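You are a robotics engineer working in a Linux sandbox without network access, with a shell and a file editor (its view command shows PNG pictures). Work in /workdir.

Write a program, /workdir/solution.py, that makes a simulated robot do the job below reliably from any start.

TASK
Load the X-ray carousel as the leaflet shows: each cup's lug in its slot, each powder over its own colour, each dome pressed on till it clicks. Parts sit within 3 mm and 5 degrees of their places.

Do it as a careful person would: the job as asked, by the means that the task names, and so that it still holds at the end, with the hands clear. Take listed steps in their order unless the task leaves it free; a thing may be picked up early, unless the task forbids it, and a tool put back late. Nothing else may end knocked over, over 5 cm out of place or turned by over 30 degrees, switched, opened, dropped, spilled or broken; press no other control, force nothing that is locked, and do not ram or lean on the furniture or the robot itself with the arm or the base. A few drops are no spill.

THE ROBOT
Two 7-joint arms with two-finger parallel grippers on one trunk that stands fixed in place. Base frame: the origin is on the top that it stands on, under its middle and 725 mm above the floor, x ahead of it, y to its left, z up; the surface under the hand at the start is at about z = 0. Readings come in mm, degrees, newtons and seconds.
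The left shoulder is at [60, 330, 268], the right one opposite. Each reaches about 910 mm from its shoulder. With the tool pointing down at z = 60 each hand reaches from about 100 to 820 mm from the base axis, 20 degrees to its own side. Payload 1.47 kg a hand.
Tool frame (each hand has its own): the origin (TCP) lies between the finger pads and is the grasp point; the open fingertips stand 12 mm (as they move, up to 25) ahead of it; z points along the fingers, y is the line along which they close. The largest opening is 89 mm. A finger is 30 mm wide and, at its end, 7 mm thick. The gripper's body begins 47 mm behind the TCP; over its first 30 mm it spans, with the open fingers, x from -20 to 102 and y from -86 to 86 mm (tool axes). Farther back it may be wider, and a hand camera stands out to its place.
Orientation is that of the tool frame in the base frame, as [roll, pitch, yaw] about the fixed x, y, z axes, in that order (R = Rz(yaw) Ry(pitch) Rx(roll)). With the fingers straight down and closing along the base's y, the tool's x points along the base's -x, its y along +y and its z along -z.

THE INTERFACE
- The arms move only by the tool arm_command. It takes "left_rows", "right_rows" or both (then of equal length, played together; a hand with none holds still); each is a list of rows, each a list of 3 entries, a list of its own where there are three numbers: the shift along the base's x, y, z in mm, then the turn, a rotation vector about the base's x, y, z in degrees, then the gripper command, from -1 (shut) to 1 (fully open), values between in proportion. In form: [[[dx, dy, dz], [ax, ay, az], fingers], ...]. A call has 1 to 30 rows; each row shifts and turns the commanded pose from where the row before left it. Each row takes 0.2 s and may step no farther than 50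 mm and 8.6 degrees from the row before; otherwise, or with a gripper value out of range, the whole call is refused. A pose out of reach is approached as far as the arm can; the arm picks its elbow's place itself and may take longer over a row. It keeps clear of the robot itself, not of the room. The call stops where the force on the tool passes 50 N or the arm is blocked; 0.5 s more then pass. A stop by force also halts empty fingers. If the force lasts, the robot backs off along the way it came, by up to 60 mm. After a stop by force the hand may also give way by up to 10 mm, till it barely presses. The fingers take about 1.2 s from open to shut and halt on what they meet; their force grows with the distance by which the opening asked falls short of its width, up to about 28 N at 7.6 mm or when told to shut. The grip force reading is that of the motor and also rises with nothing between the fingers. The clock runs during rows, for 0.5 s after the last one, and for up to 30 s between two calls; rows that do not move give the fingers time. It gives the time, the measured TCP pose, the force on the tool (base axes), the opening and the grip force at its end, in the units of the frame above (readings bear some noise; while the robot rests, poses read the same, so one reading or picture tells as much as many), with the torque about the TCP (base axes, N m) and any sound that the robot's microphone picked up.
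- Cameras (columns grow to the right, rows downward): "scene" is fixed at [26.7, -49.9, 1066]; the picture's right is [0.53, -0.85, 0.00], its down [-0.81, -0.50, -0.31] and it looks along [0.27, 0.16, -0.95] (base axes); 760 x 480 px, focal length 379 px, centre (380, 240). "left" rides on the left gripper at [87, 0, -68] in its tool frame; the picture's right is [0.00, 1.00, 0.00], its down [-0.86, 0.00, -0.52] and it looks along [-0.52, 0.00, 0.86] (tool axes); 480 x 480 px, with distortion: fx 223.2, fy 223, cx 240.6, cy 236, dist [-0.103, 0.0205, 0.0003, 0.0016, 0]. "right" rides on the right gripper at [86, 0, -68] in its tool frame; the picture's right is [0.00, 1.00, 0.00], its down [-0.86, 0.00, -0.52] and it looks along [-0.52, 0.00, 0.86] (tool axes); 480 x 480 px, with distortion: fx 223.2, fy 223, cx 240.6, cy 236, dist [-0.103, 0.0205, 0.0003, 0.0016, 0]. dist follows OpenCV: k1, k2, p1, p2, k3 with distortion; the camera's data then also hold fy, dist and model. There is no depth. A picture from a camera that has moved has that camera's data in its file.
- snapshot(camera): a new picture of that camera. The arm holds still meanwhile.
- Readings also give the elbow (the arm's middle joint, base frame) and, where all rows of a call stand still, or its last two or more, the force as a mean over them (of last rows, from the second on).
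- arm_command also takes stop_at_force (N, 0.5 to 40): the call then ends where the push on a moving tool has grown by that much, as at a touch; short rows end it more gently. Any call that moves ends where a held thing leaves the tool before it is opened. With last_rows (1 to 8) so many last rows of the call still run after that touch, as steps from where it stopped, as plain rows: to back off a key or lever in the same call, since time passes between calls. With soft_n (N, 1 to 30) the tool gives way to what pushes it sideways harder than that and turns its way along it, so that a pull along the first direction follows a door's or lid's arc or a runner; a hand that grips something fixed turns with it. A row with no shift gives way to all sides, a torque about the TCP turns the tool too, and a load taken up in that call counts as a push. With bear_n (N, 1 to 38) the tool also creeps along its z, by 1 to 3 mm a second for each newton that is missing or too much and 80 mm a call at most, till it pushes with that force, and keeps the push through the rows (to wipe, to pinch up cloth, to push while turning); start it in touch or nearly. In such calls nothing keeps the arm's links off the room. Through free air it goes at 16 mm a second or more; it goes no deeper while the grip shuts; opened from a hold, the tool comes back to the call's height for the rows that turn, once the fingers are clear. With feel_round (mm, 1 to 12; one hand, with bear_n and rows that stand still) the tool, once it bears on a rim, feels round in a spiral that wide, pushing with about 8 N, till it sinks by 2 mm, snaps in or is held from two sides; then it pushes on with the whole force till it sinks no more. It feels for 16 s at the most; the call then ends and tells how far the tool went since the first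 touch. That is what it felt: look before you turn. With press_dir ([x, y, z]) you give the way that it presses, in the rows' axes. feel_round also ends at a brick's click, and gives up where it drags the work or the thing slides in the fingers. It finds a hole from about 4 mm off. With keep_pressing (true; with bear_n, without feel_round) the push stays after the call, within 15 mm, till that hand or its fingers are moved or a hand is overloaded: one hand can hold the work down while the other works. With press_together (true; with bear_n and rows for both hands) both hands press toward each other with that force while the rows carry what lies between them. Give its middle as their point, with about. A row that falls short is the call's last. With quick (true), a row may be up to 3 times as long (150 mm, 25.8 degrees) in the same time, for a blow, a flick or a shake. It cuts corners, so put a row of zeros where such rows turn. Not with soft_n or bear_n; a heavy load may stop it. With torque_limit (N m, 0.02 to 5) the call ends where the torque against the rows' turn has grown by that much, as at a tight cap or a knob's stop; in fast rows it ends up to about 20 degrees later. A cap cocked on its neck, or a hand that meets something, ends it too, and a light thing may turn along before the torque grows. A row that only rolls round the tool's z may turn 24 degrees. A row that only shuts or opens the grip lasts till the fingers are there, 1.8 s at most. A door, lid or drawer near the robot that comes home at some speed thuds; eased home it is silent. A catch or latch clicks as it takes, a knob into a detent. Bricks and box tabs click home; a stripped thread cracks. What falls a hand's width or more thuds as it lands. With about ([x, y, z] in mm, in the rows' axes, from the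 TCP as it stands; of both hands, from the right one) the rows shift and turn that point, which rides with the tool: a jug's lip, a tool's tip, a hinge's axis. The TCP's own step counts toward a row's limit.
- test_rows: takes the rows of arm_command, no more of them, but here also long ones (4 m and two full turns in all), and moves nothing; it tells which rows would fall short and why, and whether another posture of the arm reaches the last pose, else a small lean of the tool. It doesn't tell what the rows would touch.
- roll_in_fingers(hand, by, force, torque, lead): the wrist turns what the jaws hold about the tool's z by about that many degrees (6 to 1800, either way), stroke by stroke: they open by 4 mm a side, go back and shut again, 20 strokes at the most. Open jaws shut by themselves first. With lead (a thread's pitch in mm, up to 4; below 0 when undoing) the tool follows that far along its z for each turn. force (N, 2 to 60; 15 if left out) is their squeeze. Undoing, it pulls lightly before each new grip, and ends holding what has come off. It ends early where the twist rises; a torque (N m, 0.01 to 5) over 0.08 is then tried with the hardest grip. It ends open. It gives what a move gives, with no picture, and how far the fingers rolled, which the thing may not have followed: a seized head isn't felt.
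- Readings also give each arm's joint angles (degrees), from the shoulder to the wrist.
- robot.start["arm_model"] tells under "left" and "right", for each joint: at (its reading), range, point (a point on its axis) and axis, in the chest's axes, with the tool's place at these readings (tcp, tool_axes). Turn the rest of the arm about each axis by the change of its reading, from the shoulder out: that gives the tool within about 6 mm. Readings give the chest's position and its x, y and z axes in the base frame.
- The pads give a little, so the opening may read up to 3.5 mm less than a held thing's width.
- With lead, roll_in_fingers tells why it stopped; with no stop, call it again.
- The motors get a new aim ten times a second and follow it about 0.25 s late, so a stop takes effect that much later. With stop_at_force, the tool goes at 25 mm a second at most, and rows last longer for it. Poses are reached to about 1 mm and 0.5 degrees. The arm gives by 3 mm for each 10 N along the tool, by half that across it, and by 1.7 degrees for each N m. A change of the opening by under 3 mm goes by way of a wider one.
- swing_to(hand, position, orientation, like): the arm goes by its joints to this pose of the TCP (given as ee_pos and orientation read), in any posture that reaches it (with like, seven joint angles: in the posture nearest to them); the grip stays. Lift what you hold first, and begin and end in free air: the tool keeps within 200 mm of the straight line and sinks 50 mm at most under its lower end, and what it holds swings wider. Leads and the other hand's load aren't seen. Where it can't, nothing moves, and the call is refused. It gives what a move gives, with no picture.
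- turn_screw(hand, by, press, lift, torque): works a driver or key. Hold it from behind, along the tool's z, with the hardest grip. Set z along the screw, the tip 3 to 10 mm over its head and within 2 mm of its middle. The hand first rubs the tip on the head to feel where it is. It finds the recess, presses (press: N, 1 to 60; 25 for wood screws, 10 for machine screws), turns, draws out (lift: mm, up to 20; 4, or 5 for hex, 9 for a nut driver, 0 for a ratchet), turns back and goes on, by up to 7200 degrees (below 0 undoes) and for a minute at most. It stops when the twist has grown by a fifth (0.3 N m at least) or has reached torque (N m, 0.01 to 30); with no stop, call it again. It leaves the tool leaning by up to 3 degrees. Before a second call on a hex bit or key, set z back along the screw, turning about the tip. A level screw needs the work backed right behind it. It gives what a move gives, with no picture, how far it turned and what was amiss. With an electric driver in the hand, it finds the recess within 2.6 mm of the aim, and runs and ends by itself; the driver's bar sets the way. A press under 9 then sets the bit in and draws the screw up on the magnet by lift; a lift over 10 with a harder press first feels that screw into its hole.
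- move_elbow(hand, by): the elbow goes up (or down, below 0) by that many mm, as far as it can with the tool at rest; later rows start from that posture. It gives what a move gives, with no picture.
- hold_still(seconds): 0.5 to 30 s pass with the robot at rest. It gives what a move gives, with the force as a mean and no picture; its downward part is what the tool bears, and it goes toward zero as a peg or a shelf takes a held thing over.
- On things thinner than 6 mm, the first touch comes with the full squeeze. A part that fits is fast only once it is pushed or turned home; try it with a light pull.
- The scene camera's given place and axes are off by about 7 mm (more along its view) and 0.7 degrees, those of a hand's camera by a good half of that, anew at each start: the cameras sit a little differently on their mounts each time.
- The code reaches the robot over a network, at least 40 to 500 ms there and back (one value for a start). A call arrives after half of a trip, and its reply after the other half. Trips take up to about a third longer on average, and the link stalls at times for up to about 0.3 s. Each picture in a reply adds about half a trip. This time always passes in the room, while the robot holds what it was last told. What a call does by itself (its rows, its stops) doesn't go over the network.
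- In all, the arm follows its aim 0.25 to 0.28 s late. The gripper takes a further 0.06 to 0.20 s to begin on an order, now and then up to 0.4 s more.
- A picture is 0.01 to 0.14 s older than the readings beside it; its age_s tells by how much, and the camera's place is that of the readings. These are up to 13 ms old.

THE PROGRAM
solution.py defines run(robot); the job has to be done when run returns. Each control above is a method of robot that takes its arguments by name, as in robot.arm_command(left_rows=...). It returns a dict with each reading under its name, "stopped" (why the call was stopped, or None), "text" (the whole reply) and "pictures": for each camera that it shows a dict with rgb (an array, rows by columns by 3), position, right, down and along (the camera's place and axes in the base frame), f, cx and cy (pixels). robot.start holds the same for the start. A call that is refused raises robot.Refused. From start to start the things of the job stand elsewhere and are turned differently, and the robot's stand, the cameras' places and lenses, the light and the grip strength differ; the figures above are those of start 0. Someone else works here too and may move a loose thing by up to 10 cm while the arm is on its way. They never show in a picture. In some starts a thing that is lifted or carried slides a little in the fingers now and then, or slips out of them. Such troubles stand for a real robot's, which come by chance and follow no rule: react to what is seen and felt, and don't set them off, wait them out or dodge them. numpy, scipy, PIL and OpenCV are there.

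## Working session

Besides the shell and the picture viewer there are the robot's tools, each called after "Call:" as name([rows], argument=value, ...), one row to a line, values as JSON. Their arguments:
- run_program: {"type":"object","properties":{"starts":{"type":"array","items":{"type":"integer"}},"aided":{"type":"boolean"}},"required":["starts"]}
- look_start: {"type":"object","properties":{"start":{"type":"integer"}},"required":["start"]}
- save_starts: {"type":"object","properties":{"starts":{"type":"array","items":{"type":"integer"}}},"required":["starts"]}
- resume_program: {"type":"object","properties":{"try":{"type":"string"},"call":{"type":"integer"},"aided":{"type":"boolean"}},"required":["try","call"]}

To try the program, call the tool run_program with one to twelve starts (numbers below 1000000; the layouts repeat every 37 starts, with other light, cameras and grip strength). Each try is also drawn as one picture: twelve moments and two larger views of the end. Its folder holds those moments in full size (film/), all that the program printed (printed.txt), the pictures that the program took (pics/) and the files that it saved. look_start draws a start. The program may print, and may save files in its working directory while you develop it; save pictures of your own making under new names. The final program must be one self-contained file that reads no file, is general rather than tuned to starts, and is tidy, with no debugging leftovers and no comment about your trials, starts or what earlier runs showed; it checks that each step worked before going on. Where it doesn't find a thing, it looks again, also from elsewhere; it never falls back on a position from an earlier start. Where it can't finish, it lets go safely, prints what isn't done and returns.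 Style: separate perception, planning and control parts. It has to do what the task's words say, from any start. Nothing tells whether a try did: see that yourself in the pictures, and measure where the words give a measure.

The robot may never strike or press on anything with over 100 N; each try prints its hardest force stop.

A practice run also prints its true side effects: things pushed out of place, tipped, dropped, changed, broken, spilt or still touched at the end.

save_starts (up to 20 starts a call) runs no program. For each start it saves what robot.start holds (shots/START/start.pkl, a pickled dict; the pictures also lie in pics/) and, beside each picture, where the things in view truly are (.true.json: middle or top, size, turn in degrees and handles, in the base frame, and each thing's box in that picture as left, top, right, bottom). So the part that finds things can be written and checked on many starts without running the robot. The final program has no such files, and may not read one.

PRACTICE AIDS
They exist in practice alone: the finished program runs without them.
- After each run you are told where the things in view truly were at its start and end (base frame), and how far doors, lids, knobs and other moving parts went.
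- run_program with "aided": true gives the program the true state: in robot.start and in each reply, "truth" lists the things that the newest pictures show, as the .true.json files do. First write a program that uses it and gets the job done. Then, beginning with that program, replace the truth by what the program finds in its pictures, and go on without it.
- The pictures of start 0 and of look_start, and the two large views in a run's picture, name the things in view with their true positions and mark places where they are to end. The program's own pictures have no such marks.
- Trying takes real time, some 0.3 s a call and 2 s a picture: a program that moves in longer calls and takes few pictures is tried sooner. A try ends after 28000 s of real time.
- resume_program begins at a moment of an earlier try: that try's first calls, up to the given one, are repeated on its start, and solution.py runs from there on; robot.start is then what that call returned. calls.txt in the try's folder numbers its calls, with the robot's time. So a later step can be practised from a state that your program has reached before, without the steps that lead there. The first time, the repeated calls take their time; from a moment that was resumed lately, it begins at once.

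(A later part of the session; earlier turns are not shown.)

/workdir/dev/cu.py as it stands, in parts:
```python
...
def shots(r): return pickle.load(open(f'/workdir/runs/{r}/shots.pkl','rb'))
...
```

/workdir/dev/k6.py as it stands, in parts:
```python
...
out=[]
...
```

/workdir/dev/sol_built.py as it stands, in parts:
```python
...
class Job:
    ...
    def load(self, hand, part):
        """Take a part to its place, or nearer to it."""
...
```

```bash
cd /workdir && sed -n 1,75p runs/024_start228/log.txt | cut -c1-260; cat runs/024_start228/printed.txt; ls runs/024_start228
```

```text
  survey -> [510.9 207.9   0. ] yaw -96.0 tilt 0.0d[337,682]e22s9 d[210,409]e23s7 bp[164,315]e26s4 d[441,-80]e15s9 yp[333,38]e15s8 d[287,-143]e32s8 gp[163,172]e31s7 rp[115,-13]e31s6 c[314,448]e31s5L c[291,555]e32s4L c[515,486]e33s3L c[405,404]e32s3L
reach_for =========== left cup [314.3 448.1   0. ] yaw -3.3 tilt 0.0 real 11 | d[337,682]e22s9 d[210,409]e23s7 bp[164,315]e26s4 d[441,-80]e15s9 yp[333,38]e15s8 d[287,-143]e32s8 gp[163,172]e31s7 rp[115,-13]e31s6 c[314,448]e31s5L c[291,555]e32s4L c[515,486]e33s3
   #2 t11.1 arm_c r n22  [ 377.  -385.3  299.1] [179.8   0.   79.8] F [-0.4 -0.8 -0.4] gap 88.6 J [  6 -32 -12 134  -7  77 -83]   
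calibrate left
   #4 t16.8 arm_c l n24  [337.4 260.3 129.9] [180.    0.1 101. ] F [0.1 0.3 0.2] gap 88.8 J [-27 -38  43 160  31  54  90]   
   #5 t18.1 move_ l n0  [337.1 260.2 130. ] [180.    0.1 101. ] F [-0.1  0.1  0.6] gap 88.8 J [  1 -30  14 161  10  48 108]   
   #6 snap 0 left
   #8 t23.7 arm_c l n19  [369.5 220.5  90.3] [-179.9    0.   -19.7] F [-0.2 -0.3  0.1] gap 88.8 J [ 20 -13  -1 156  -1  37   0]   
   #9 snap 1 left
   #11 t29.4 arm_c l n19  [320.4 209.1 109. ] [-179.9   -0.1 -140. ] F [ 0.4 -0.3 -0.7] gap 88.8 J [  41  -26  -18  162  -12   43 -106]   
   #12 snap 2 left
  calibrate -> [ 84.6   0.7 -65.2] [337.4 236.9   0. ] yaw -57.0 tilt 0.0
   #14 t35.3 arm_c l n20  [313.9 447.4 111.3] [-179.9   -0.2  -23.2] F [-0.4  0.1  0.6] gap 58.0 J [ -6 -29 -22 164 -15  45 -37]   
   #15 t36.3 move_ l n0  [313.9 447.3 111.1] [-179.9   -0.1  -23.3] F [0.6 0.4 0.2] gap 58.0 J [ -6 -29 -22 164 -15  45 -37]   
   #16 snap 3 left
   #18 t40.0 arm_c l n4  [301.  443.1 111.1] [-179.9   -0.2  -13.7] F [ 0.3 -0.2  0.1] gap 58.0 J [ -8 -33 -19 166 -14  46 -28]   
   #19 t40.9 move_ l n0  [301.  443.2 111.1] [-179.9   -0.2  -13.7] F [ 0.3  0.6 -0.5] gap 58.0 J [ -8 -33 -19 166 -14  46 -28]   
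  reach_for -> blue cost 11 [301.  442.6   0. ] yaw -3.6 tilt 0.0 tool [266.   25.   31.3 -38.6  -0. ] | TRUE sample cup err [-0.   0.3  0. ] yaw -4.0 tilt 0
   #20 t42.4 arm_c l n4  [300.4 444.8  61.5] [180.    0.  -13.3] F [-0.4  0.4  0. ] gap 58.0 J [ -8 -22 -21 169 -14  32 -29]   
   #21 t44.8 arm_c l n9 {'stop_at_force': 6} [301.7 442.2  30.6] [180.    0.  -13.3] F [ 1.3  0.3 -0.5] gap 58.0 J [ -6 -13 -23 170 -13  23 -30]   
   #22 t46.5 arm_c l n2  [301.8 442.2  30.7] [180.    0.  -13.5] F [-0.5 -0.7  0.6] gap 43.5 J [ -6 -13 -23 170 -13  23 -30]   
   #23 snap 4 left
  pick -> [-0.63, 0.0, 30.7] pitch 0.0 spin -11.3
   #24 t48.4 arm_c l n5  [302.6 441.1  78.1] [180.    0.  -13.5] F [-0.1 -0.5 -1.6] gap 43.5 J [ -8 -26 -20 168 -14  37 -28]   HELD d[-0.9  0.3 -0.6] yaw -2 tilt 0
   #26 t51.4 arm_c l n11  [384.6 266.6  78.3] [179.9   0.1  21.8] F [ 0.4  0.4 -0.9] gap 43.5 J [  5 -10   6 156   2  34  31]   HELD d[-0.5  0.3 -0.4] yaw -2 tilt 0
   #27 snap 5 left
  check_grip -> True [-0.63, 0.0, 30.7] pitch 0.0 spin -11.2| TRUE sample cup err [ 0.4  0.4 -0.4] yaw 31.0 tilt 0
insert blue (0,) carousel [338.3 237.    0. ] yaw -57.0 tilt 0.0
   #28 t54.6 arm_c l n16 {'stop_at_force': 3} [382.5 265.7  48.4] [179.9   0.1  21.8] F [ 0.4 -0.5 -0.5] gap 43.5 J [  5  -5   6 158   2  27  32] STOP stopped in row 11 (left hand): the force on the tool changed by as much as was asked; the   HELD d[-0.5  0.5 
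  touch_down -> off [-0.8 -0.4  5.7]
   #29 t55.8 arm_c l n3  [384.7 266.8  51.2] [179.9   0.2  23.1] F [ 1.7  0.7 -0.2] gap 43.5 J [  5  -5   6 157   2  28  33]   HELD d[-0.6  0.5 -0.5] yaw -1 tilt 0
   #30 t57.7 arm_c l n11 {'stop_at_force': 3} [384.1 266.7  47.9] [179.9   0.1  23.1] F [-0.7 -0.3  0.4] gap 43.5 J [  5  -4   6 157   1  27  33] STOP stopped in row 6 (left hand): the force on the tool changed by as much as was asked; the c  HELD d[-0.1  0.7 
  touch_down -> off [0.3 0.1 5.2]
   #31 t58.9 arm_c l n3  [383.2 264.9  52.3] [-179.7   -0.3   20.4] F [-0.5 -0.2 -0.3] gap 43.5 J [  5  -6   7 158   0  28  32]   HELD d[-0.  -0.1 -0.4] yaw -2 tilt 1
   #32 t60.7 arm_c l n11 {'stop_at_force': 3} [382.9 265.4  48.9] [-179.7   -0.3   20.4] F [ 0.   0.4 -0.1] gap 43.5 J [  5  -5   7 158   0  27  32] STOP stopped in row 6 (left hand): the force on the tool changed by as much as was asked; the c  HELD d[-0.9  0
  touch_down -> off [ 0.1 -0.1  6.2]
   #33 t62.0 arm_c l n3  [382.2 266.5  51.3] [179.8   0.2  24.1] F [ 0.  -0.1 -1.3] gap 43.5 J [  5  -6   6 158   2  28  34]   HELD d[-1.   0.1 -0.4] yaw -1 tilt 1
   #34 t63.8 arm_c l n11 {'stop_at_force': 3} [383.4 266.3  47. ] [179.8   0.2  24.1] F [-0.3 -0.3  0. ] gap 43.5 J [  5  -4   6 158   2  27  34] STOP stopped in row 6 (left hand): the force on the tool changed by as much as was asked; the c  HELD d[-0.2  0.2 
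  touch_down -> off [ 0.6 -0.3  4.3]
   #35 t65.1 arm_c l n3  [383.3 266.2  51.5] [-179.7    0.    19.8] F [ 0.2 -0.9 -1.7] gap 43.5 J [  5  -5   6 157   1  28  31]   HELD d[-0.1  0.1 -0.2] yaw -2 tilt 1
   #36 t67.0 arm_c l n11 {'stop_at_force': 3} [383.2 265.4  48.1] [-179.7    0.    19.8] F [-1.1  0.8 -0.1] gap 43.5 J [  5  -5   6 157   1  28  31] STOP stopped in row 6 (left hand): the force on the tool changed by as much as was asked; the c  HELD d[-0.1  0
  touch_down -> off [-0.6 -0.1  5.4]
  insert -> False
   #37 t68.4 arm_c l n4  [382.7 265.4  79.1] [179.8   0.2  19.9] F [-0.5  0.9 -0.6] gap 43.5 J [  5 -11   6 156   2  34  29]   HELD d[-0.5 -0.  -0.6] yaw -2 tilt 1
   #39 t69.9 arm_c l n3  [383.2 266.5  79.9] [179.8  -0.1  21.6] F [ 0.4  0.2 -0.5] gap 43.5 J [  5 -11   6 157   2  34  31]   HELD d[-0.2  0.3 -0.8] yaw -2 tilt 1
   #40 snap 6 left
  check_grip -> True [-0.63, 0.0, 30.7] pitch 0.0 spin -11.3| TRUE sample cup err [0.1 0.2 0.2] yaw 31.0 tilt 1
insert blue (1,) carousel [338.  237.2   0. ] yaw -56.9 tilt 0.0
   #41 t73.4 arm_c l n16 {'stop_at_force': 3} [383.3 266.2  46.9] [179.8  -0.1  21.6] F [-0.2 -1.  -0.2] gap 43.5 J [  5  -4   6 158   2  27  32] STOP stopped in row 13 (left hand): the force on the tool changed by as much as was asked; the   HELD d[-0.1  0.  
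  touch_down -> off [ 0.3 -0.2  4.2]
   #42 t74.6 arm_c l n3  [384.  267.2  52. ] [179.8   0.   23.6] F [ 0.   0.4 -0.2] gap 43.5 J [  5  -6   6 158   2  28  33]   HELD d[ 0.2  0.3 -0.7] yaw -2 tilt 2
   #43 t76.6 arm_c l n11 {'stop_at_force': 3} [384.2 267.   47.7] [179.8   0.   23.6] F [-0.1 -1.1 -0.9] gap 43.5 J [  5  -5   7 158   2  27  33] STOP stopped in row 7 (left hand): the force on the tool changed by as much as was asked; the c  HELD d[ 0.1  0.  
  touch_down -> off [ 0.4 -0.2  5. ]
   #44 t77.8 arm_c l n3  [381.6 265.8  52.1] [-180.     0.    19.9] F [-0.2 -0.8 -0.5] gap 43.5 J [  5  -6   6 158   1  28  30]   HELD d[-0.6  0.5 -0.6] yaw -1 tilt 2
   #45 t79.9 arm_c l n11 {'stop_at_force': 3} [382.  265.5  46.9] [-180.    -0.1   20. ] F [ 0.3  0.7 -0.7] gap 43.5 J [  5  -5   7 158   1  27  31] STOP stopped in row 7 (left hand): the force on the tool changed by as much as was asked; the c  HELD d[ 0.   0
  touch_down -> off [-0.2 -0.1  4.2]
   #46 t81.1 arm_c l n3  [382.1 267.6  52. ] [-179.8    0.4   24.7] F [ 0.5 -0.2 -0.9] gap 43.5 J [  4  -6   7 157   1  28  35]   HELD d[-0.4 -0.5  0.3] yaw -2 tilt 1
   #47 t83.2 arm_c l n11 {'stop_at_force': 3} [383.1 267.3  47.6] [180.    0.   24.7] F [ 0.8 -1.4 -0.4] gap 43.5 J [  4  -5   7 158   1  27  35] STOP stopped in row 7 (left hand): the force on the tool changed by as much as was asked; the c  HELD d[ 0.1  0.5 
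  touch_down -> off [0.9 0.1 4.9]
   #48 t84.4 arm_c l n3  [383.2 265.2  52.5] [180.   0.  19.] F [-0.1  0.7 -0.9] gap 43.5 J [  5  -6   6 158   1  28  29]   HELD d[-1.  -0.3 -0.2] yaw -1 tilt 2
   #49 t86.4 arm_c l n11 {'stop_at_force': 3} [383.7 266.5  47.7] [180.    0.   19.1] F [-0.9 -1.  -0.9] gap 43.5 J [  5  -4   6 158   1  27  29] STOP stopped in row 7 (left hand): the force on the tool changed by as much as was asked; the c  HELD d[-0.6  0.1 
  touch_down -> off [-0.1  1.   5. ]
  insert -> False
   #50 t87.8 arm_c l n4  [382.1 265.2  78. ] [180.    0.   18.5] F [-0.1 -0.8  0.2] gap 43.5 J [  5 -11   6 157   2  34  28]   HELD d[ 0.  -0.   0.3] yaw -2 tilt 2
   #52 t89.3 arm_c l n3  [381.8 265.3  78.7] [-179.9    0.    21.5] F [ 0.1 -0.8 -0.5] gap 43.5 J [  5 -11   7 157   2  34  31]   HELD d[-0.6  0.   0. ] yaw -2 tilt 2
   #53 snap 7 left
  check_grip -> True [-0.63, 0.0, 30.7] pitch 0.0 spin -11.6| TRUE sample cup err [0.6 0.2 1. ] yaw 31.0 tilt 2
insert blue (2,) carousel [337.8 237.2   0. ] yaw -56.8 tilt 0.0
   #54 t92.6 arm_c l n16 {'stop_at_force': 3} [382.8 266.5  46.4] [-179.9    0.1   21.5] F [-0.5 -1.3 -0.9] gap 43.5 J [  5  -4   7 158   1  27  32] STOP stopped in row 12 (left hand): the force on the tool changed by as much as was asked; the   HELD d[-0.7  0
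  touch_down -> off [0.1 0.1 3.7]
   #55 t93.8 arm_c l n3  [383.7 267.6  51.9] [-179.9    0.1   24. ] F [-0.5  0.1 -1.7] gap 43.5 J [  4  -6   7 157   1  28  34]   HELD d[-0.2 -0.4 -0.8] yaw -2 tilt 2
   #56 t95.9 arm_c l n11 {'stop_at_force': 3} [384.4 267.4  48. ] [-179.9    0.1   24. ] F [-0.2 -2.1  0. ] gap 43.5 J [  4  -4   7 157   1  27  34] STOP stopped in row 7 (left hand): the force on the tool changed by as much as was asked; the c  HELD d[-0.2  0
  touch_down -> off [ 0.6 -0.1  5.3]
   #57 t97.2 arm_c l n3  [380.9 265.2  52.3] [179.9  -0.3  19. ] F [ 0.2 -1.1 -0.7] gap 43.5 J [  5  -6   7 158   1  28  29]   HELD d[-0.8 -0.2 -0.4] yaw -2 tilt 3
   #58 t99.3 arm_c l n11 {'stop_at_force': 3} [381.9 266.1  46.7] [179.9  -0.4  19. ] F [0.3 0.3 0.4] gap 43.5 J [  5  -5   7 158   1  26  30] STOP stopped in row 7 (left hand): the force on the tool changed by as much as was asked; the c  HELD d[ 0.1 -0.   0.
Setback: the red powder slipped.
Setback: stopped in row 13 (left hand): the held thing left the tool.
The carousel is loaded.
calls.txt
film
film.png
log.txt
pics
printed.txt
shots.pkl
solution.py
```

```bash
cd /workdir && cat > dev/q1.py <<'E'
import pickle,glob,sys,numpy as np
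np.set_printoptions(suppress=True,precision=1,linewidth=200)
for f in sorted(glob.glob(f'/workdir/runs/{sys.argv[1]}*/shots.pkl')):
    R=pickle.load(open(f,'rb')); out=[]
    for i,(r,nx) in enumerate(zip(R,R[1:])):
        if 'sight_carousel' in r['tag'] and r['held'] and r['held'][0]=='cup' and r['read']['truth']:
            t=[t for t in r['read']['truth'] if 'carou' in t['name']]
            if t:
                t=t[0]; C=nx['carousel']
                yaw=np.degrees(np.arctan2(C[1,0],C[0,0]))
                out.append(f"{r['cam'][0]}{C[:2,3]-t['centre'][:2]}{(yaw-t['yaw']-45+180)%360-180:.0f}")
    print(f.split('/')[3][9:],*out)
print(t)
E
python3 dev/q1.py 024
```

```text
211 l[-0.9 -0.2]-0 l[-0.8  0.1]-0 r[0.3 0.3]-0 r[-0.2  0.1]-1 l[ 0.5 -0. ]-0
212 r[-0.  -0.3]-0 r[-0.4 -0.3]-1 r[-0.4 -0.1]-0 r[-0.4 -0.5]-1
223 l[0.3 0.2]-0 l[ 0.3 -0. ]0 l[ 0.1 -0. ]-0 l[0.2 0. ]-0
224 l[-0.  -0.4]-1 r[-0.  -0.2]0 l[ 0.3 -0.8]-1 l[ 0.3 -0.3]-0
225 l[-0.4 -0.1]-0 l[-0.5 -0.2]-0 l[-0.7 -0.3]-0 r[-0.5 -0.2]0
226 l[ 0.3 -0.2]0 r[-0.3 -0.2]-0 r[-0.6 -0.3]-0 r[-0.4 -0.5]-0 r[-0.3 -0.2]0
228 l[ 0.3 -0. ]-0 l[0.  0.2]1 l[-0.2  0.2]0 l[-0.1 -0.6]0 l[-0.6 -0.3]0 l[-0.6 -0.6]0 l[-0.4 -0.3]0 l[-0.1 -0.1]0
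230 l[-0.1  0.2]0 l[0.  0.3]0 l[-0.   0.1]0 r[-0.2  0.3]-0
232 l[ 0.1 -0.6]0 l[-0.  -0.4]0 l[ 0.1 -0.2]0 l[ 0.2 -0.2]-1 l[ 0.5 -0.1]-1
246 l[0.  0.5]0 l[-0.1  0.3]0 l[-0.5  1. ]0 l[-0.1  0.4]0
252 l[-0.6 -0.3]-0 l[-0.2 -0.3]-0 l[-0.4 -0.3]-0 l[-0.6 -0. ]-0 l[-0.7 -0.3]-0
254 l[-0.1  0.2]0 l[ 0.5 -0.2]0 l[-0.2 -0.4]0 l[-0.  -0.3]0
{'name': 'sample carousel', 'centre': [365.0, 186.0, 19.0], 'size': [176.0, 176.0, 38.0], 'yaw': 138.0, 'tilt': 0, 'foot_top_z': [0.0, 38.0]}
```

Call:
run_program(starts=[289,263,260,261,262,265,267,269,275,276,277,279], aided=true)

```text
start 289: the program ran to its end; ended at 444 s after 277 calls; force stops 0; side effects: none; picture: runs/025_start289/film.png
truly, at the start (base frame, mm): sample carousel middle [243.0, 224.0, 19.0], turned 50.0 degrees; sample cup middle [491.0, 387.0, 11.0], turned -11.0 degrees; sample cup middle [387.0, 352.0, 11.0], turned 133.0 degrees; red powder sample middle [104.0, -62.0, 7.0], turned 79.0 degrees; sample cup middle [711.0, 271.0, 11.0], turned 21.0 degrees; green powder sample middle [155.0, -136.0, 7.0], turned -12.0 degrees; sample cup middle [287.0, 458.0, 11.0], turned 109.0 degrees; yellow powder sample middle [43.0, 155.0, 7.0], turned -33.0 degrees; sample dome middle [513.0, 264.0, 12.0], turned -109.0 degrees; sample dome middle [447.0, 462.0, 12.0], turned 100.0 degrees; sample dome middle [198.0, -30.0, 12.0], turned -117.0 degrees; sample dome middle [292.0, 76.0, 12.0], turned -156.0 degrees; leaflet middle [520.0, 54.0, 133.0], turned -139.0 degrees
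truly, at the end (base frame, mm): sample carousel middle [243.0, 224.0, 19.0], turned 50.0 degrees; sample cup middle [247.0, 168.0, 23.0], turned -86.0 degrees; blue powder sample middle [190.0, 220.0, 36.0], turned -33.0 degrees; sample cup middle [238.0, 281.0, 23.0], turned 95.0 degrees; red powder sample middle [238.0, 277.0, 36.0], turned 104.0 degrees; sample cup middle [185.0, 219.0, 23.0], turned -174.0 degrees; green powder sample middle [295.0, 229.0, 36.0], turned 7.0 degrees; sample cup middle [299.0, 229.0, 23.0], turned 4.0 degrees; yellow powder sample middle [247.0, 171.0, 36.0], turned -19.0 degrees; sample dome middle [238.0, 277.0, 40.0], turned -114.0 degrees; sample dome middle [189.0, 219.0, 40.0], turned 95.0 degrees; sample dome middle [295.0, 228.0, 40.0], turned -102.0 degrees; sample dome middle [247.0, 171.0, 40.0], turned -152.0 degrees
Setback: stopped in row 5 (left hand): the held thing left the tool.
The carousel is loaded.

start 263: the program ran to its end; ended at 568 s after 301 calls; force stops 0; side effects: none; picture: runs/025_start263/film.png
truly, at the start (base frame, mm): sample carousel middle [468.0, -240.0, 19.0], turned -144.0 degrees; sample cup middle [299.0, -160.0, 11.0], turned 6.0 degrees; blue powder sample middle [637.0, -409.0, 7.0], turned 45.0 degrees; sample cup middle [231.0, -203.0, 11.0], turned -54.0 degrees; red powder sample middle [584.0, -431.0, 7.0], turned 46.0 degrees; sample cup middle [116.0, 221.0, 11.0], turned 49.0 degrees; green powder sample middle [360.0, -533.0, 7.0], turned 69.0 degrees; yellow powder sample middle [569.0, -339.0, 7.0], turned -121.0 degrees; sample dome middle [252.0, 20.0, 12.0], turned -17.0 degrees; sample dome middle [235.0, -98.0, 12.0], turned -75.0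 degrees; sample dome middle [612.0, -535.0, 12.0], turned 6.0 degrees; sample dome middle [365.0, -428.0, 12.0], turned 179.0 degrees; leaflet middle [594.0, 0.0, 133.0], turned -44.0 degrees
truly, at the end (base frame, mm): sample carousel middle [468.0, -240.0, 19.0], turned -144.0 degrees; sample cup middle [476.0, -184.0, 23.0], turned 81.0 degrees; blue powder sample middle [520.0, -248.0, 36.0], turned 46.0 degrees; sample cup middle [523.0, -249.0, 23.0], turned -8.0 degrees; red powder sample middle [459.0, -293.0, 36.0], turned 39.0 degrees; sample cup middle [458.0, -297.0, 23.0], turned -99.0 degrees; green powder sample middle [416.0, -232.0, 36.0], turned 70.0 degrees; sample cup middle [412.0, -232.0, 23.0], turned 172.0 degrees; yellow powder sample middle [476.0, -188.0, 36.0], turned -130.0 degrees; sample dome middle [476.0, -188.0, 40.0], turned -16.0 degrees; sample dome middle [416.0, -232.0, 40.0], turned -74.0 degrees; sample dome middle [520.0, -248.0, 40.0], turned 7.0 degrees; sample dome middle [459.0, -293.0, 40.0], turned 178.0 degrees; box of nitrile gloves middle [297.0, 410.0, 33.0], turned -41.0 degrees
Setback: a cup is not where it was seen.
Setback: stopped in row 5 (right hand): the arm was blocked (arm near the robot's body).
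The carousel is loaded.

start 260: the program ran to its end; ended at 495 s after 302 calls; force stops 0; side effects: none; picture: runs/025_start260/film.png
truly, at the start (base frame, mm): sample carousel middle [242.0, 100.0, 19.0], turned 59.0 degrees; sample cup middle [67.0, 223.0, 11.0], turned 35.0 degrees; blue powder sample middle [264.0, -120.0, 7.0], turned 128.0 degrees; sample cup middle [357.0, 344.0, 11.0], turned -125.0 degrees; red powder sample middle [327.0, -189.0, 7.0], turned 123.0 degrees; sample cup middle [439.0, 244.0, 11.0], turned 14.0 degrees; green powder sample middle [95.0, -167.0, 7.0], turned -109.0 degrees; sample cup middle [454.0, 595.0, 11.0], turned 142.0 degrees; yellow powder sample middle [418.0, -49.0, 7.0], turned 162.0 degrees; sample dome middle [485.0, 451.0, 12.0], turned 157.0 degrees; sample dome middle [291.0, 505.0, 12.0], turned -78.0 degrees; sample dome middle [247.0, -253.0, 12.0], turned -113.0 degrees; sample dome middle [549.0, -281.0, 12.0], turned 152.0 degrees; leaflet middle [597.0, 86.0, 133.0], turned -94.0 degrees
truly, at the end (base frame, mm): sample carousel middle [242.0, 100.0, 19.0], turned 59.0 degrees; sample cup middle [229.0, 154.0, 23.0], turned 105.0 degrees; blue powder sample middle [191.0, 87.0, 36.0], turned 123.0 degrees; sample cup middle [256.0, 44.0, 23.0], turned -76.0 degrees; red powder sample middle [230.0, 150.0, 36.0], turned 118.0 degrees; sample cup middle [298.0, 114.0, 23.0], turned 15.0 degrees; green powder sample middle [294.0, 113.0, 36.0], turned -114.0 degrees; sample cup middle [188.0, 86.0, 23.0], turned -166.0 degrees; yellow powder sample middle [255.0, 47.0, 36.0], turned 154.0 degrees; sample dome middle [191.0, 87.0, 40.0], turned 141.0 degrees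; sample dome middle [230.0, 151.0, 40.0], turned -92.0 degrees; sample dome middle [255.0, 48.0, 40.0], turned -100.0 degrees; sample dome middle [294.0, 113.0, 40.0], turned 177.0 degrees
The carousel is loaded.

start 261: the program ran to its end; ended at 502 s after 284 calls; force stops 0; side effects: none; picture: runs/025_start261/film.png
truly, at the start (base frame, mm): sample carousel middle [304.0, -71.0, 19.0], turned -79.0 degrees; sample cup middle [105.0, -171.0, 11.0], turned 88.0 degrees; blue powder sample middle [361.0, -306.0, 7.0], turned -167.0 degrees; sample cup middle [183.0, 415.0, 11.0], turned -167.0 degrees; red powder sample middle [242.0, -409.0, 7.0], turned -93.0 degrees; sample cup middle [189.0, 297.0, 11.0], turned 166.0 degrees; green powder sample middle [256.0, -338.0, 7.0], turned -25.0 degrees; sample cup middle [230.0, 85.0, 11.0], turned 64.0 degrees; yellow powder sample middle [78.0, -37.0, 7.0], turned -7.0 degrees; sample dome middle [338.0, 217.0, 12.0], turned -88.0 degrees; sample dome middle [519.0, 263.0, 12.0], turned 27.0 degrees; sample dome middle [340.0, -388.0, 12.0], turned -163.0 degrees; sample dome middle [245.0, -230.0, 12.0], turned -125.0 degrees; leaflet middle [583.0, -92.0, 133.0], turned -85.0 degrees; box of nitrile gloves middle [650.0, 430.0, 33.0], turned -86.0 degrees
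truly, at the end (base frame, mm): sample carousel middle [304.0, -71.0, 19.0], turned -79.0 degrees; sample cup middle [257.0, -40.0, 23.0], turned 145.0 degrees; blue powder sample middle [333.0, -28.0, 36.0], turned -151.0 degrees; sample cup middle [272.0, -119.0, 23.0], turned -123.0 degrees; red powder sample middle [349.0, -100.0, 36.0], turned -76.0 degrees; sample cup middle [352.0, -103.0, 23.0], turned -35.0 degrees; green powder sample middle [275.0, -116.0, 36.0], turned -9.0 degrees; sample cup middle [336.0, -24.0, 23.0], turned 56.0 degrees; yellow powder sample middle [260.0, -42.0, 36.0], turned 31.0 degrees; sample dome middle [333.0, -27.0, 40.0], turned -82.0 degrees; sample dome middle [260.0, -42.0, 40.0], turned 12.0 degrees; sample dome middle [274.0, -115.0, 40.0], turned -156.0 degrees; sample dome middle [348.0, -101.0, 40.0], turned -139.0 degrees; box of nitrile gloves middle [650.0, 430.0, 33.0], turned -86.0 degrees
Setback: a yellow powder is not where it was seen.
The carousel is loaded.

start 262: the program ran to its end; ended at 458 s after 291 calls; force stops 0; side effects: none; picture: runs/025_start262/film.png
truly, at the start (base frame, mm): sample carousel middle [269.0, -117.0, 19.0], turned -91.0 degrees; sample cup middle [124.0, 19.0, 11.0], turned -93.0 degrees; blue powder sample middle [388.0, -346.0, 7.0], turned 64.0 degrees; sample cup middle [94.0, 111.0, 11.0], turned 107.0 degrees; sample cup middle [225.0, 61.0, 11.0], turned 118.0 degrees; green powder sample middle [299.0, -401.0, 7.0], turned 122.0 degrees; sample cup middle [375.0, 176.0, 11.0], turned 37.0 degrees; yellow powder sample middle [268.0, -546.0, 7.0], turned 17.0 degrees; sample dome middle [455.0, 346.0, 12.0], turned 107.0 degrees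; sample dome middle [353.0, 322.0, 12.0], turned 170.0 degrees; sample dome middle [187.0, -293.0, 12.0], turned -101.0 degrees; sample dome middle [467.0, -183.0, 12.0], turned 180.0 degrees; leaflet middle [628.0, -31.0, 133.0], turned -87.0 degrees
truly, at the end (base frame, mm): sample carousel middle [269.0, -117.0, 19.0], turned -91.0 degrees; sample cup middle [228.0, -156.0, 23.0], turned -137.0 degrees; blue powder sample middle [307.0, -80.0, 36.0], turned 78.0 degrees; sample cup middle [229.0, -76.0, 23.0], turned 135.0 degrees; red powder sample middle [306.0, -155.0, 36.0], turned -7.0 degrees; sample cup middle [310.0, -77.0, 23.0], turned 44.0 degrees; green powder sample middle [231.0, -153.0, 36.0], turned 136.0 degrees; sample cup middle [309.0, -158.0, 23.0], turned -46.0 degrees; yellow powder sample middle [232.0, -78.0, 36.0], turned 31.0 degrees; sample dome middle [307.0, -80.0, 40.0], turned 130.0 degrees; sample dome middle [232.0, -79.0, 40.0], turned 165.0 degrees; sample dome middle [231.0, -154.0, 40.0], turned -97.0 degrees; sample dome middle [306.0, -155.0, 40.0], turned -177.0 degrees
Setback: a cup is not where it was seen.
The carousel is loaded.

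start 265: the program ran to its end; ended at 716 s after 372 calls; force stops 0; side effects: none; picture: runs/025_start265/film.png
truly, at the start (base frame, mm): sample carousel middle [338.0, 237.0, 19.0], turned -102.0 degrees; sample cup middle [305.0, 442.0, 11.0], turned -4.0 degrees; blue powder sample middle [161.0, 326.0, 7.0], turned 89.0 degrees; sample cup middle [503.0, 475.0, 11.0], turned -58.0 degrees; red powder sample middle [97.0, -16.0, 7.0], turned -162.0 degrees; sample cup middle [394.0, 396.0, 11.0], turned -24.0 degrees; green powder sample middle [147.0, 169.0, 7.0], turned 65.0 degrees; sample cup middle [280.0, 545.0, 11.0], turned -103.0 degrees; yellow powder sample middle [336.0, 38.0, 7.0], turned 36.0 degrees; sample dome middle [209.0, 417.0, 12.0], turned -58.0 degrees; sample dome middle [338.0, 685.0, 12.0], turned -3.0 degrees; sample dome middle [442.0, -80.0, 12.0], turned -128.0 degrees; sample dome middle [267.0, -145.0, 12.0], turned 179.0 degrees; leaflet middle [591.0, 190.0, 133.0], turned -97.0 degrees
truly, at the end (base frame, mm): sample carousel middle [337.0, 236.0, 19.0], turned -102.0 degrees; sample cup middle [306.0, 285.0, 23.0], turned 123.0 degrees; blue powder sample middle [381.0, 266.0, 36.0], turned 93.0 degrees; sample cup middle [384.0, 268.0, 23.0], turned 33.0 degrees; red powder sample middle [365.0, 192.0, 36.0], turned -170.0 degrees; sample cup middle [367.0, 189.0, 23.0], turned -58.0 degrees; green powder sample middle [291.0, 208.0, 36.0], turned 70.0 degrees; sample cup middle [288.0, 206.0, 23.0], turned -145.0 degrees; yellow powder sample middle [308.0, 282.0, 36.0], turned 30.0 degrees; sample dome middle [308.0, 281.0, 40.0], turned -65.0 degrees; sample dome middle [381.0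, 266.0, 40.0], turned -11.0 degrees; sample dome middle [365.0, 192.0, 40.0], turned -137.0 degrees; sample dome middle [291.0, 208.0, 40.0], turned -177.0 degrees
Setback: the left hand did not get hold of the cup.
Setback: the cup does not go into its place.
The carousel is loaded.

start 267: the program ran to its end; ended at 485 s after 293 calls; force stops 0; side effects: none; picture: runs/025_start267/film.png
truly, at the start (base frame, mm): sample carousel middle [384.0, -230.0, 19.0], turned 178.0 degrees; sample cup middle [137.0, -130.0, 11.0], turned 44.0 degrees; blue powder sample middle [338.0, -61.0, 7.0], turned 1.0 degrees; sample cup middle [353.0, 176.0, 11.0], turned -65.0 degrees; red powder sample middle [156.0, -476.0, 7.0], turned 83.0 degrees; sample cup middle [357.0, 309.0, 11.0], turned 160.0 degrees; green powder sample middle [199.0, -243.0, 7.0], turned 100.0 degrees; sample cup middle [102.0, 58.0, 11.0], turned -84.0 degrees; yellow powder sample middle [461.0, -368.0, 7.0], turned 8.0 degrees; sample dome middle [408.0, -56.0, 12.0], turned -151.0 degrees; sample dome middle [140.0, 169.0, 12.0], turned 92.0 degrees; sample dome middle [324.0, -404.0, 12.0], turned -144.0 degrees; sample dome middle [438.0, -507.0, 12.0], turned -69.0 degrees; leaflet middle [600.0, -115.0, 133.0], turned -88.0 degrees; box of nitrile gloves middle [700.0, 280.0, 33.0], turned -86.0 degrees
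truly, at the end (base frame, mm): sample carousel middle [384.0, -230.0, 19.0], turned 178.0 degrees; sample cup middle [345.0, -188.0, 23.0], turned 134.0 degrees; blue powder sample middle [420.0, -269.0, 36.0], turned -65.0 degrees; sample cup middle [425.0, -192.0, 23.0], turned 44.0 degrees; red powder sample middle [344.0, -266.0, 36.0], turned 95.0 degrees; sample cup middle [422.0, -272.0, 23.0], turned -46.0 degrees; green powder sample middle [347.0, -191.0, 36.0], turned 104.0 degrees; sample cup middle [342.0, -268.0, 23.0], turned -136.0 degrees; yellow powder sample middle [423.0, -194.0, 36.0], turned 2.0 degrees; sample dome middle [422.0, -194.0, 40.0], turned -148.0 degrees; sample dome middle [347.0, -191.0, 40.0], turned 95.0 degrees; sample dome middle [345.0, -266.0, 40.0], turned -141.0 degrees; sample dome middle [420.0, -269.0, 40.0], turned -74.0 degrees
The carousel is loaded.

start 269: the program ran to its end; ended at 479 s after 298 calls; force stops 0; side effects: none; picture: runs/025_start269/film.png
truly, at the start (base frame, mm): sample carousel middle [276.0, 217.0, 19.0], turned -112.0 degrees; sample cup middle [135.0, 422.0, 11.0], turned -83.0 degrees; blue powder sample middle [284.0, -55.0, 7.0], turned 35.0 degrees; sample cup middle [246.0, 411.0, 11.0], turned 110.0 degrees; red powder sample middle [353.0, 10.0, 7.0], turned -94.0 degrees; sample cup middle [421.0, 662.0, 11.0], turned 93.0 degrees; green powder sample middle [101.0, 118.0, 7.0], turned 35.0 degrees; sample cup middle [404.0, 391.0, 11.0], turned 179.0 degrees; yellow powder sample middle [480.0, -103.0, 7.0], turned 93.0 degrees; sample dome middle [235.0, 722.0, 12.0], turned 63.0 degrees; sample dome middle [239.0, 516.0, 12.0], turned 90.0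 degrees; sample dome middle [317.0, -189.0, 12.0], turned 5.0 degrees; sample dome middle [205.0, -125.0, 12.0], turned 67.0 degrees; leaflet middle [623.0, 229.0, 133.0], turned -73.0 degrees
truly, at the end (base frame, mm): sample carousel middle [276.0, 217.0, 19.0], turned -112.0 degrees; sample cup middle [298.0, 164.0, 23.0], turned -65.0 degrees; blue powder sample middle [325.0, 237.0, 36.0], turned 29.0 degrees; sample cup middle [328.0, 239.0, 23.0], turned 24.0 degrees; red powder sample middle [297.0, 168.0, 36.0], turned -100.0 degrees; sample cup middle [253.0, 268.0, 23.0], turned 114.0 degrees; green powder sample middle [228.0, 196.0, 36.0], turned 30.0 degrees; sample cup middle [225.0, 194.0, 23.0], turned -156.0 degrees; yellow powder sample middle [255.0, 265.0, 36.0], turned 97.0 degrees; sample dome middle [228.0, 196.0, 40.0], turned -44.0 degrees; sample dome middle [325.0, 237.0, 40.0], turned 72.0 degrees; sample dome middle [297.0, 167.0, 40.0], turned -1.0 degrees; sample dome middle [255.0, 265.0, 40.0], turned 30.0 degrees
Setback: stopped in row 5 (left hand): the held thing left the tool.
Setback: the left hand did not get hold of the dome.
The carousel is loaded.

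start 275: the program ran to its end; ended at 535 s after 300 calls; force stops 0; side effects: none; picture: runs/025_start275/film.png
truly, at the start (base frame, mm): sample carousel middle [293.0, 131.0, 19.0], turned -135.0 degrees; sample cup middle [378.0, 263.0, 11.0], turned 130.0 degrees; blue powder sample middle [320.0, -14.0, 7.0], turned 50.0 degrees; sample cup middle [371.0, 403.0, 11.0], turned -27.0 degrees; red powder sample middle [136.0, 46.0, 7.0], turned -42.0 degrees; green powder sample middle [44.0, 162.0, 7.0], turned -150.0 degrees; sample cup middle [414.0, 200.0, 11.0], turned -40.0 degrees; yellow powder sample middle [3.0, -171.0, 7.0], turned -36.0 degrees; sample dome middle [616.0, 438.0, 12.0], turned 128.0 degrees; sample dome middle [553.0, 351.0, 12.0], turned 171.0 degrees; sample dome middle [215.0, -29.0, 12.0], turned -124.0 degrees; sample dome middle [74.0, -56.0, 12.0], turned -163.0 degrees; leaflet middle [549.0, 7.0, 133.0], turned -133.0 degrees
truly, at the end (base frame, mm): sample carousel middle [293.0, 131.0, 19.0], turned -135.0 degrees; sample cup middle [294.0, 188.0, 23.0], turned 90.0 degrees; blue powder sample middle [345.0, 131.0, 36.0], turned 61.0 degrees; sample cup middle [294.0, 74.0, 23.0], turned -92.0 degrees; red powder sample middle [294.0, 77.0, 36.0], turned -53.0 degrees; sample cup middle [236.0, 131.0, 23.0], turned -179.0 degrees; green powder sample middle [240.0, 132.0, 36.0], turned -149.0 degrees; sample cup middle [349.0, 131.0, 23.0], turned 1.0 degrees; yellow powder sample middle [294.0, 184.0, 36.0], turned -125.0 degrees; sample dome middle [294.0, 184.0, 40.0], turned 129.0 degrees; sample dome middle [346.0, 131.0, 40.0], turned 172.0 degrees; sample dome middle [294.0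, 78.0, 40.0], turned -126.0 degrees; sample dome middle [240.0, 132.0, 40.0], turned -162.0 degrees; leaflet middle [549.0, 7.0, 133.0], turned -133.0 degrees
Setback: a cup is not where it was seen.
Setback: a cup is not where it was seen.
Setback: a cup is not where it was seen.
Setback: a cup is not where it was seen.
The carousel is loaded.

start 276: the program ran to its end; ended at 426 s after 261 calls; force stops 0; side effects: none; picture: runs/025_start276/film.png
truly, at the start (base frame, mm): sample carousel middle [196.0, 66.0, 19.0], turned 149.0 degrees; sample cup middle [141.0, -132.0, 11.0], turned -106.0 degrees; blue powder sample middle [277.0, -248.0, 7.0], turned 175.0 degrees; sample cup middle [198.0, 342.0, 11.0], turned -1.0 degrees; red powder sample middle [178.0, -402.0, 7.0], turned -104.0 degrees; sample cup middle [322.0, 373.0, 11.0], turned -83.0 degrees; green powder sample middle [425.0, -160.0, 7.0], turned -88.0 degrees; sample cup middle [258.0, 260.0, 11.0], turned -180.0 degrees; yellow powder sample middle [323.0, -135.0, 7.0], turned 147.0 degrees; sample dome middle [325.0, 448.0, 12.0], turned -139.0 degrees; sample dome middle [373.0, 278.0, 12.0], turned -142.0 degrees; sample dome middle [-5.0, -213.0, 12.0], turned -158.0 degrees; sample dome middle [382.0, -298.0, 12.0], turned 142.0 degrees; leaflet middle [566.0, 92.0, 133.0], turned -97.0 degrees; box of nitrile gloves middle [650.0, 530.0, 33.0], turned -86.0 degrees
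truly, at the end (base frame, mm): sample carousel middle [196.0, 66.0, 19.0], turned 149.0 degrees; sample cup middle [141.0, 53.0, 23.0], turned -166.0 degrees; blue powder sample middle [210.0, 15.0, 36.0], turned -170.0 degrees; sample cup middle [251.0, 80.0, 23.0], turned 15.0 degrees; red powder sample middle [144.0, 53.0, 36.0], turned -71.0 degrees; sample cup middle [210.0, 11.0, 23.0], turned -76.0 degrees; green powder sample middle [183.0, 117.0, 36.0], turned -94.0 degrees; sample cup middle [182.0, 120.0, 23.0], turned 104.0 degrees; yellow powder sample middle [248.0, 79.0, 36.0], turned 141.0 degrees; sample dome middle [183.0, 117.0, 40.0], turned -145.0 degrees; sample dome middle [248.0, 79.0, 40.0], turned -138.0 degrees; sample dome middle [144.0, 53.0, 40.0], turned 25.0 degrees; sample dome middle [209.0, 15.0, 40.0], turned 137.0 degrees
The carousel is loaded.

start 277: the program ran to its end; ended at 2734 s after 1795 calls; force stops 0; side effects: pressed on walls with the arm or base; picture: runs/025_start277/film.png
truly, at the start (base frame, mm): sample carousel middle [382.0, 176.0, 19.0], turned 45.0 degrees; sample cup middle [414.0, 513.0, 11.0], turned 180.0 degrees; blue powder sample middle [339.0, 12.0, 7.0], turned 161.0 degrees; sample cup middle [814.0, 334.0, 11.0], turned -134.0 degrees; red powder sample middle [113.0, -51.0, 7.0], turned -67.0 degrees; sample cup middle [572.0, 265.0, 11.0], turned 142.0 degrees; green powder sample middle [288.0, -144.0, 7.0], turned 97.0 degrees; sample cup middle [470.0, 428.0, 11.0], turned 38.0 degrees; yellow powder sample middle [99.0, 106.0, 7.0], turned -18.0 degrees; sample dome middle [645.0, 365.0, 12.0], turned 106.0 degrees; sample dome middle [794.0, 499.0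, 12.0], turned 63.0 degrees; sample dome middle [289.0, 69.0, 12.0], turned -69.0 degrees; leaflet middle [599.0, -4.0, 133.0], turned -129.0 degrees
truly, at the end (base frame, mm): sample carousel middle [380.0, 177.0, 19.0], turned 46.0 degrees; sample cup middle [323.0, 176.0, 23.0], turned -178.0 degrees; blue powder sample middle [326.0, 176.0, 36.0], turned 163.0 degrees; sample cup middle [381.0, 121.0, 23.0], turned -89.0 degrees; red powder sample middle [378.0, 230.0, 36.0], turned -63.0 degrees; sample cup middle [378.0, 234.0, 23.0], turned 91.0 degrees; green powder sample middle [436.0, 179.0, 44.0], turned 96.0 degrees; sample cup middle [437.0, 178.0, 23.0], turned 2.0 degrees; yellow powder sample middle [381.0, 124.0, 36.0], turned -17.0 degrees; sample dome middle [378.0, 230.0, 40.0], turned 97.0 degrees; sample dome middle [525.0, 275.0, 12.0], turned -157.0 degrees; sample dome middle [327.0, 176.0, 40.0], turned 15.0 degrees; sample dome middle [381.0, 125.0, 40.0], turned -68.0 degrees
Setback: stopped in row 12 (left hand): the held thing left the tool.
Setback: the cup does not go into its place.
Setback: a cup is not where it was seen.
Setback: the left hand did not get hold of the cup.
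Setback: stopped in row 12 (left hand): the held thing left the tool.
Setback: a green powder is not where it was seen.
Setback: stopped in row 7 (left hand): the held thing left the tool.
Setback: a green powder is not where it was seen.
Setback: stopped in row 12 (right hand): the arm was blocked (forearm on something outside).
Setback: stopped in row 12 (right hand): the arm was blocked (upper arm on something outside).
Setback: stopped in row 10 (right hand): the arm was blocked (upper arm on something outside).
Setback: stopped in row 14 (right hand): the arm was blocked (upper arm on something outside).
Setback: the dome does not go into its place.
Setback: the dome does not go into its place.
Setback: the dome does not go into its place.
Setback: the dome does not go into its place.
Setback: the dome does not go into its place.
Setback: the dome does not go into its place.
Setback: the dome does not go into its place.
Setback: the dome does not go into its place.
Setback: the dome does not go into its place.
Setback: the dome does not go into its place.
Setback: the dome does not go into its place.
Setback: the dome does not go into its place.
Setback: stopped in row 9 (left hand): the held thing left the tool.
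Setback: the dome does not go into its place.
Setback: the dome does not go into its place.
Setback: the dome does not go into its place.
Setback: stopped in row 7 (left hand): the held thing left the tool.
Setback: the dome does not go into its place.
Setback: the dome does not go into its place.
Setback: stopped in row 8 (left hand): the held thing left the tool.
Setback: the dome does not go into its place.
Setback: the dome does not go into its place.
Setback: the dome does not go into its place.
Setback: the dome does not go into its place.
Setback: the dome does not go into its place.
Setback: the dome does not go into its place.
Setback: the dome does not go into its place.
Stopping: not every dome could be put in its place.
Not done: the dome at green.

start 279: the program ran to its end; ended at 577 s after 308 calls; force stops 0; side effects: none; picture: runs/025_start279/film.png
truly, at the start (base frame, mm): sample carousel middle [178.0, 55.0, 19.0], turned -87.0 degrees; sample cup middle [249.0, 283.0, 11.0], turned -155.0 degrees; blue powder sample middle [228.0, -267.0, 7.0], turned 11.0 degrees; sample cup middle [430.0, 455.0, 11.0], turned 6.0 degrees; red powder sample middle [291.0, -104.0, 7.0], turned -102.0 degrees; sample cup middle [253.0, 378.0, 11.0], turned -161.0 degrees; green powder sample middle [145.0, -235.0, 7.0], turned 87.0 degrees; sample cup middle [510.0, 349.0, 11.0], turned 100.0 degrees; yellow powder sample middle [195.0, -152.0, 7.0], turned 145.0 degrees; sample dome middle [333.0, 445.0, 12.0], turned 105.0 degrees; sample dome middle [303.0, 192.0, 12.0], turned 65.0 degrees; sample dome middle [268.0, -346.0, 12.0], turned 61.0 degrees; sample dome middle [334.0, -243.0, 12.0], turned 158.0 degrees; leaflet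 middle [579.0, 48.0, 133.0], turned -86.0 degrees; box of nitrile gloves middle [650.0, 530.0, 33.0], turned -86.0 degrees
truly, at the end (base frame, mm): sample carousel middle [178.0, 55.0, 19.0], turned -87.0 degrees; sample cup middle [136.0, 93.0, 23.0], turned 137.0 degrees; blue powder sample middle [214.0, 94.0, 36.0], turned 29.0 degrees; sample cup middle [221.0, 16.0, 23.0], turned -42.0 degrees; red powder sample middle [218.0, 19.0, 36.0], turned -104.0 degrees; sample cup middle [140.0, 12.0, 23.0], turned -132.0 degrees; green powder sample middle [143.0, 15.0, 36.0], turned 94.0 degrees; sample cup middle [216.0, 97.0, 23.0], turned 48.0 degrees; yellow powder sample middle [139.0, 91.0, 36.0], turned 154.0 degrees; sample dome middle [213.0, 94.0, 40.0], turned 73.0 degrees; sample dome middle [143.0, 15.0, 40.0], turned 13.0 degrees; sample dome middle [139.0, 91.0, 40.0], turned 48.0 degrees; sample dome middle [218.0, 18.0, 40.0], turned 128.0 degrees
Setback: the left hand did not get hold of the cup.
Setback: a cup is not where it was seen.
Setback: stopped in row 6 (left hand): the held thing left the tool.
The carousel is loaded.
```

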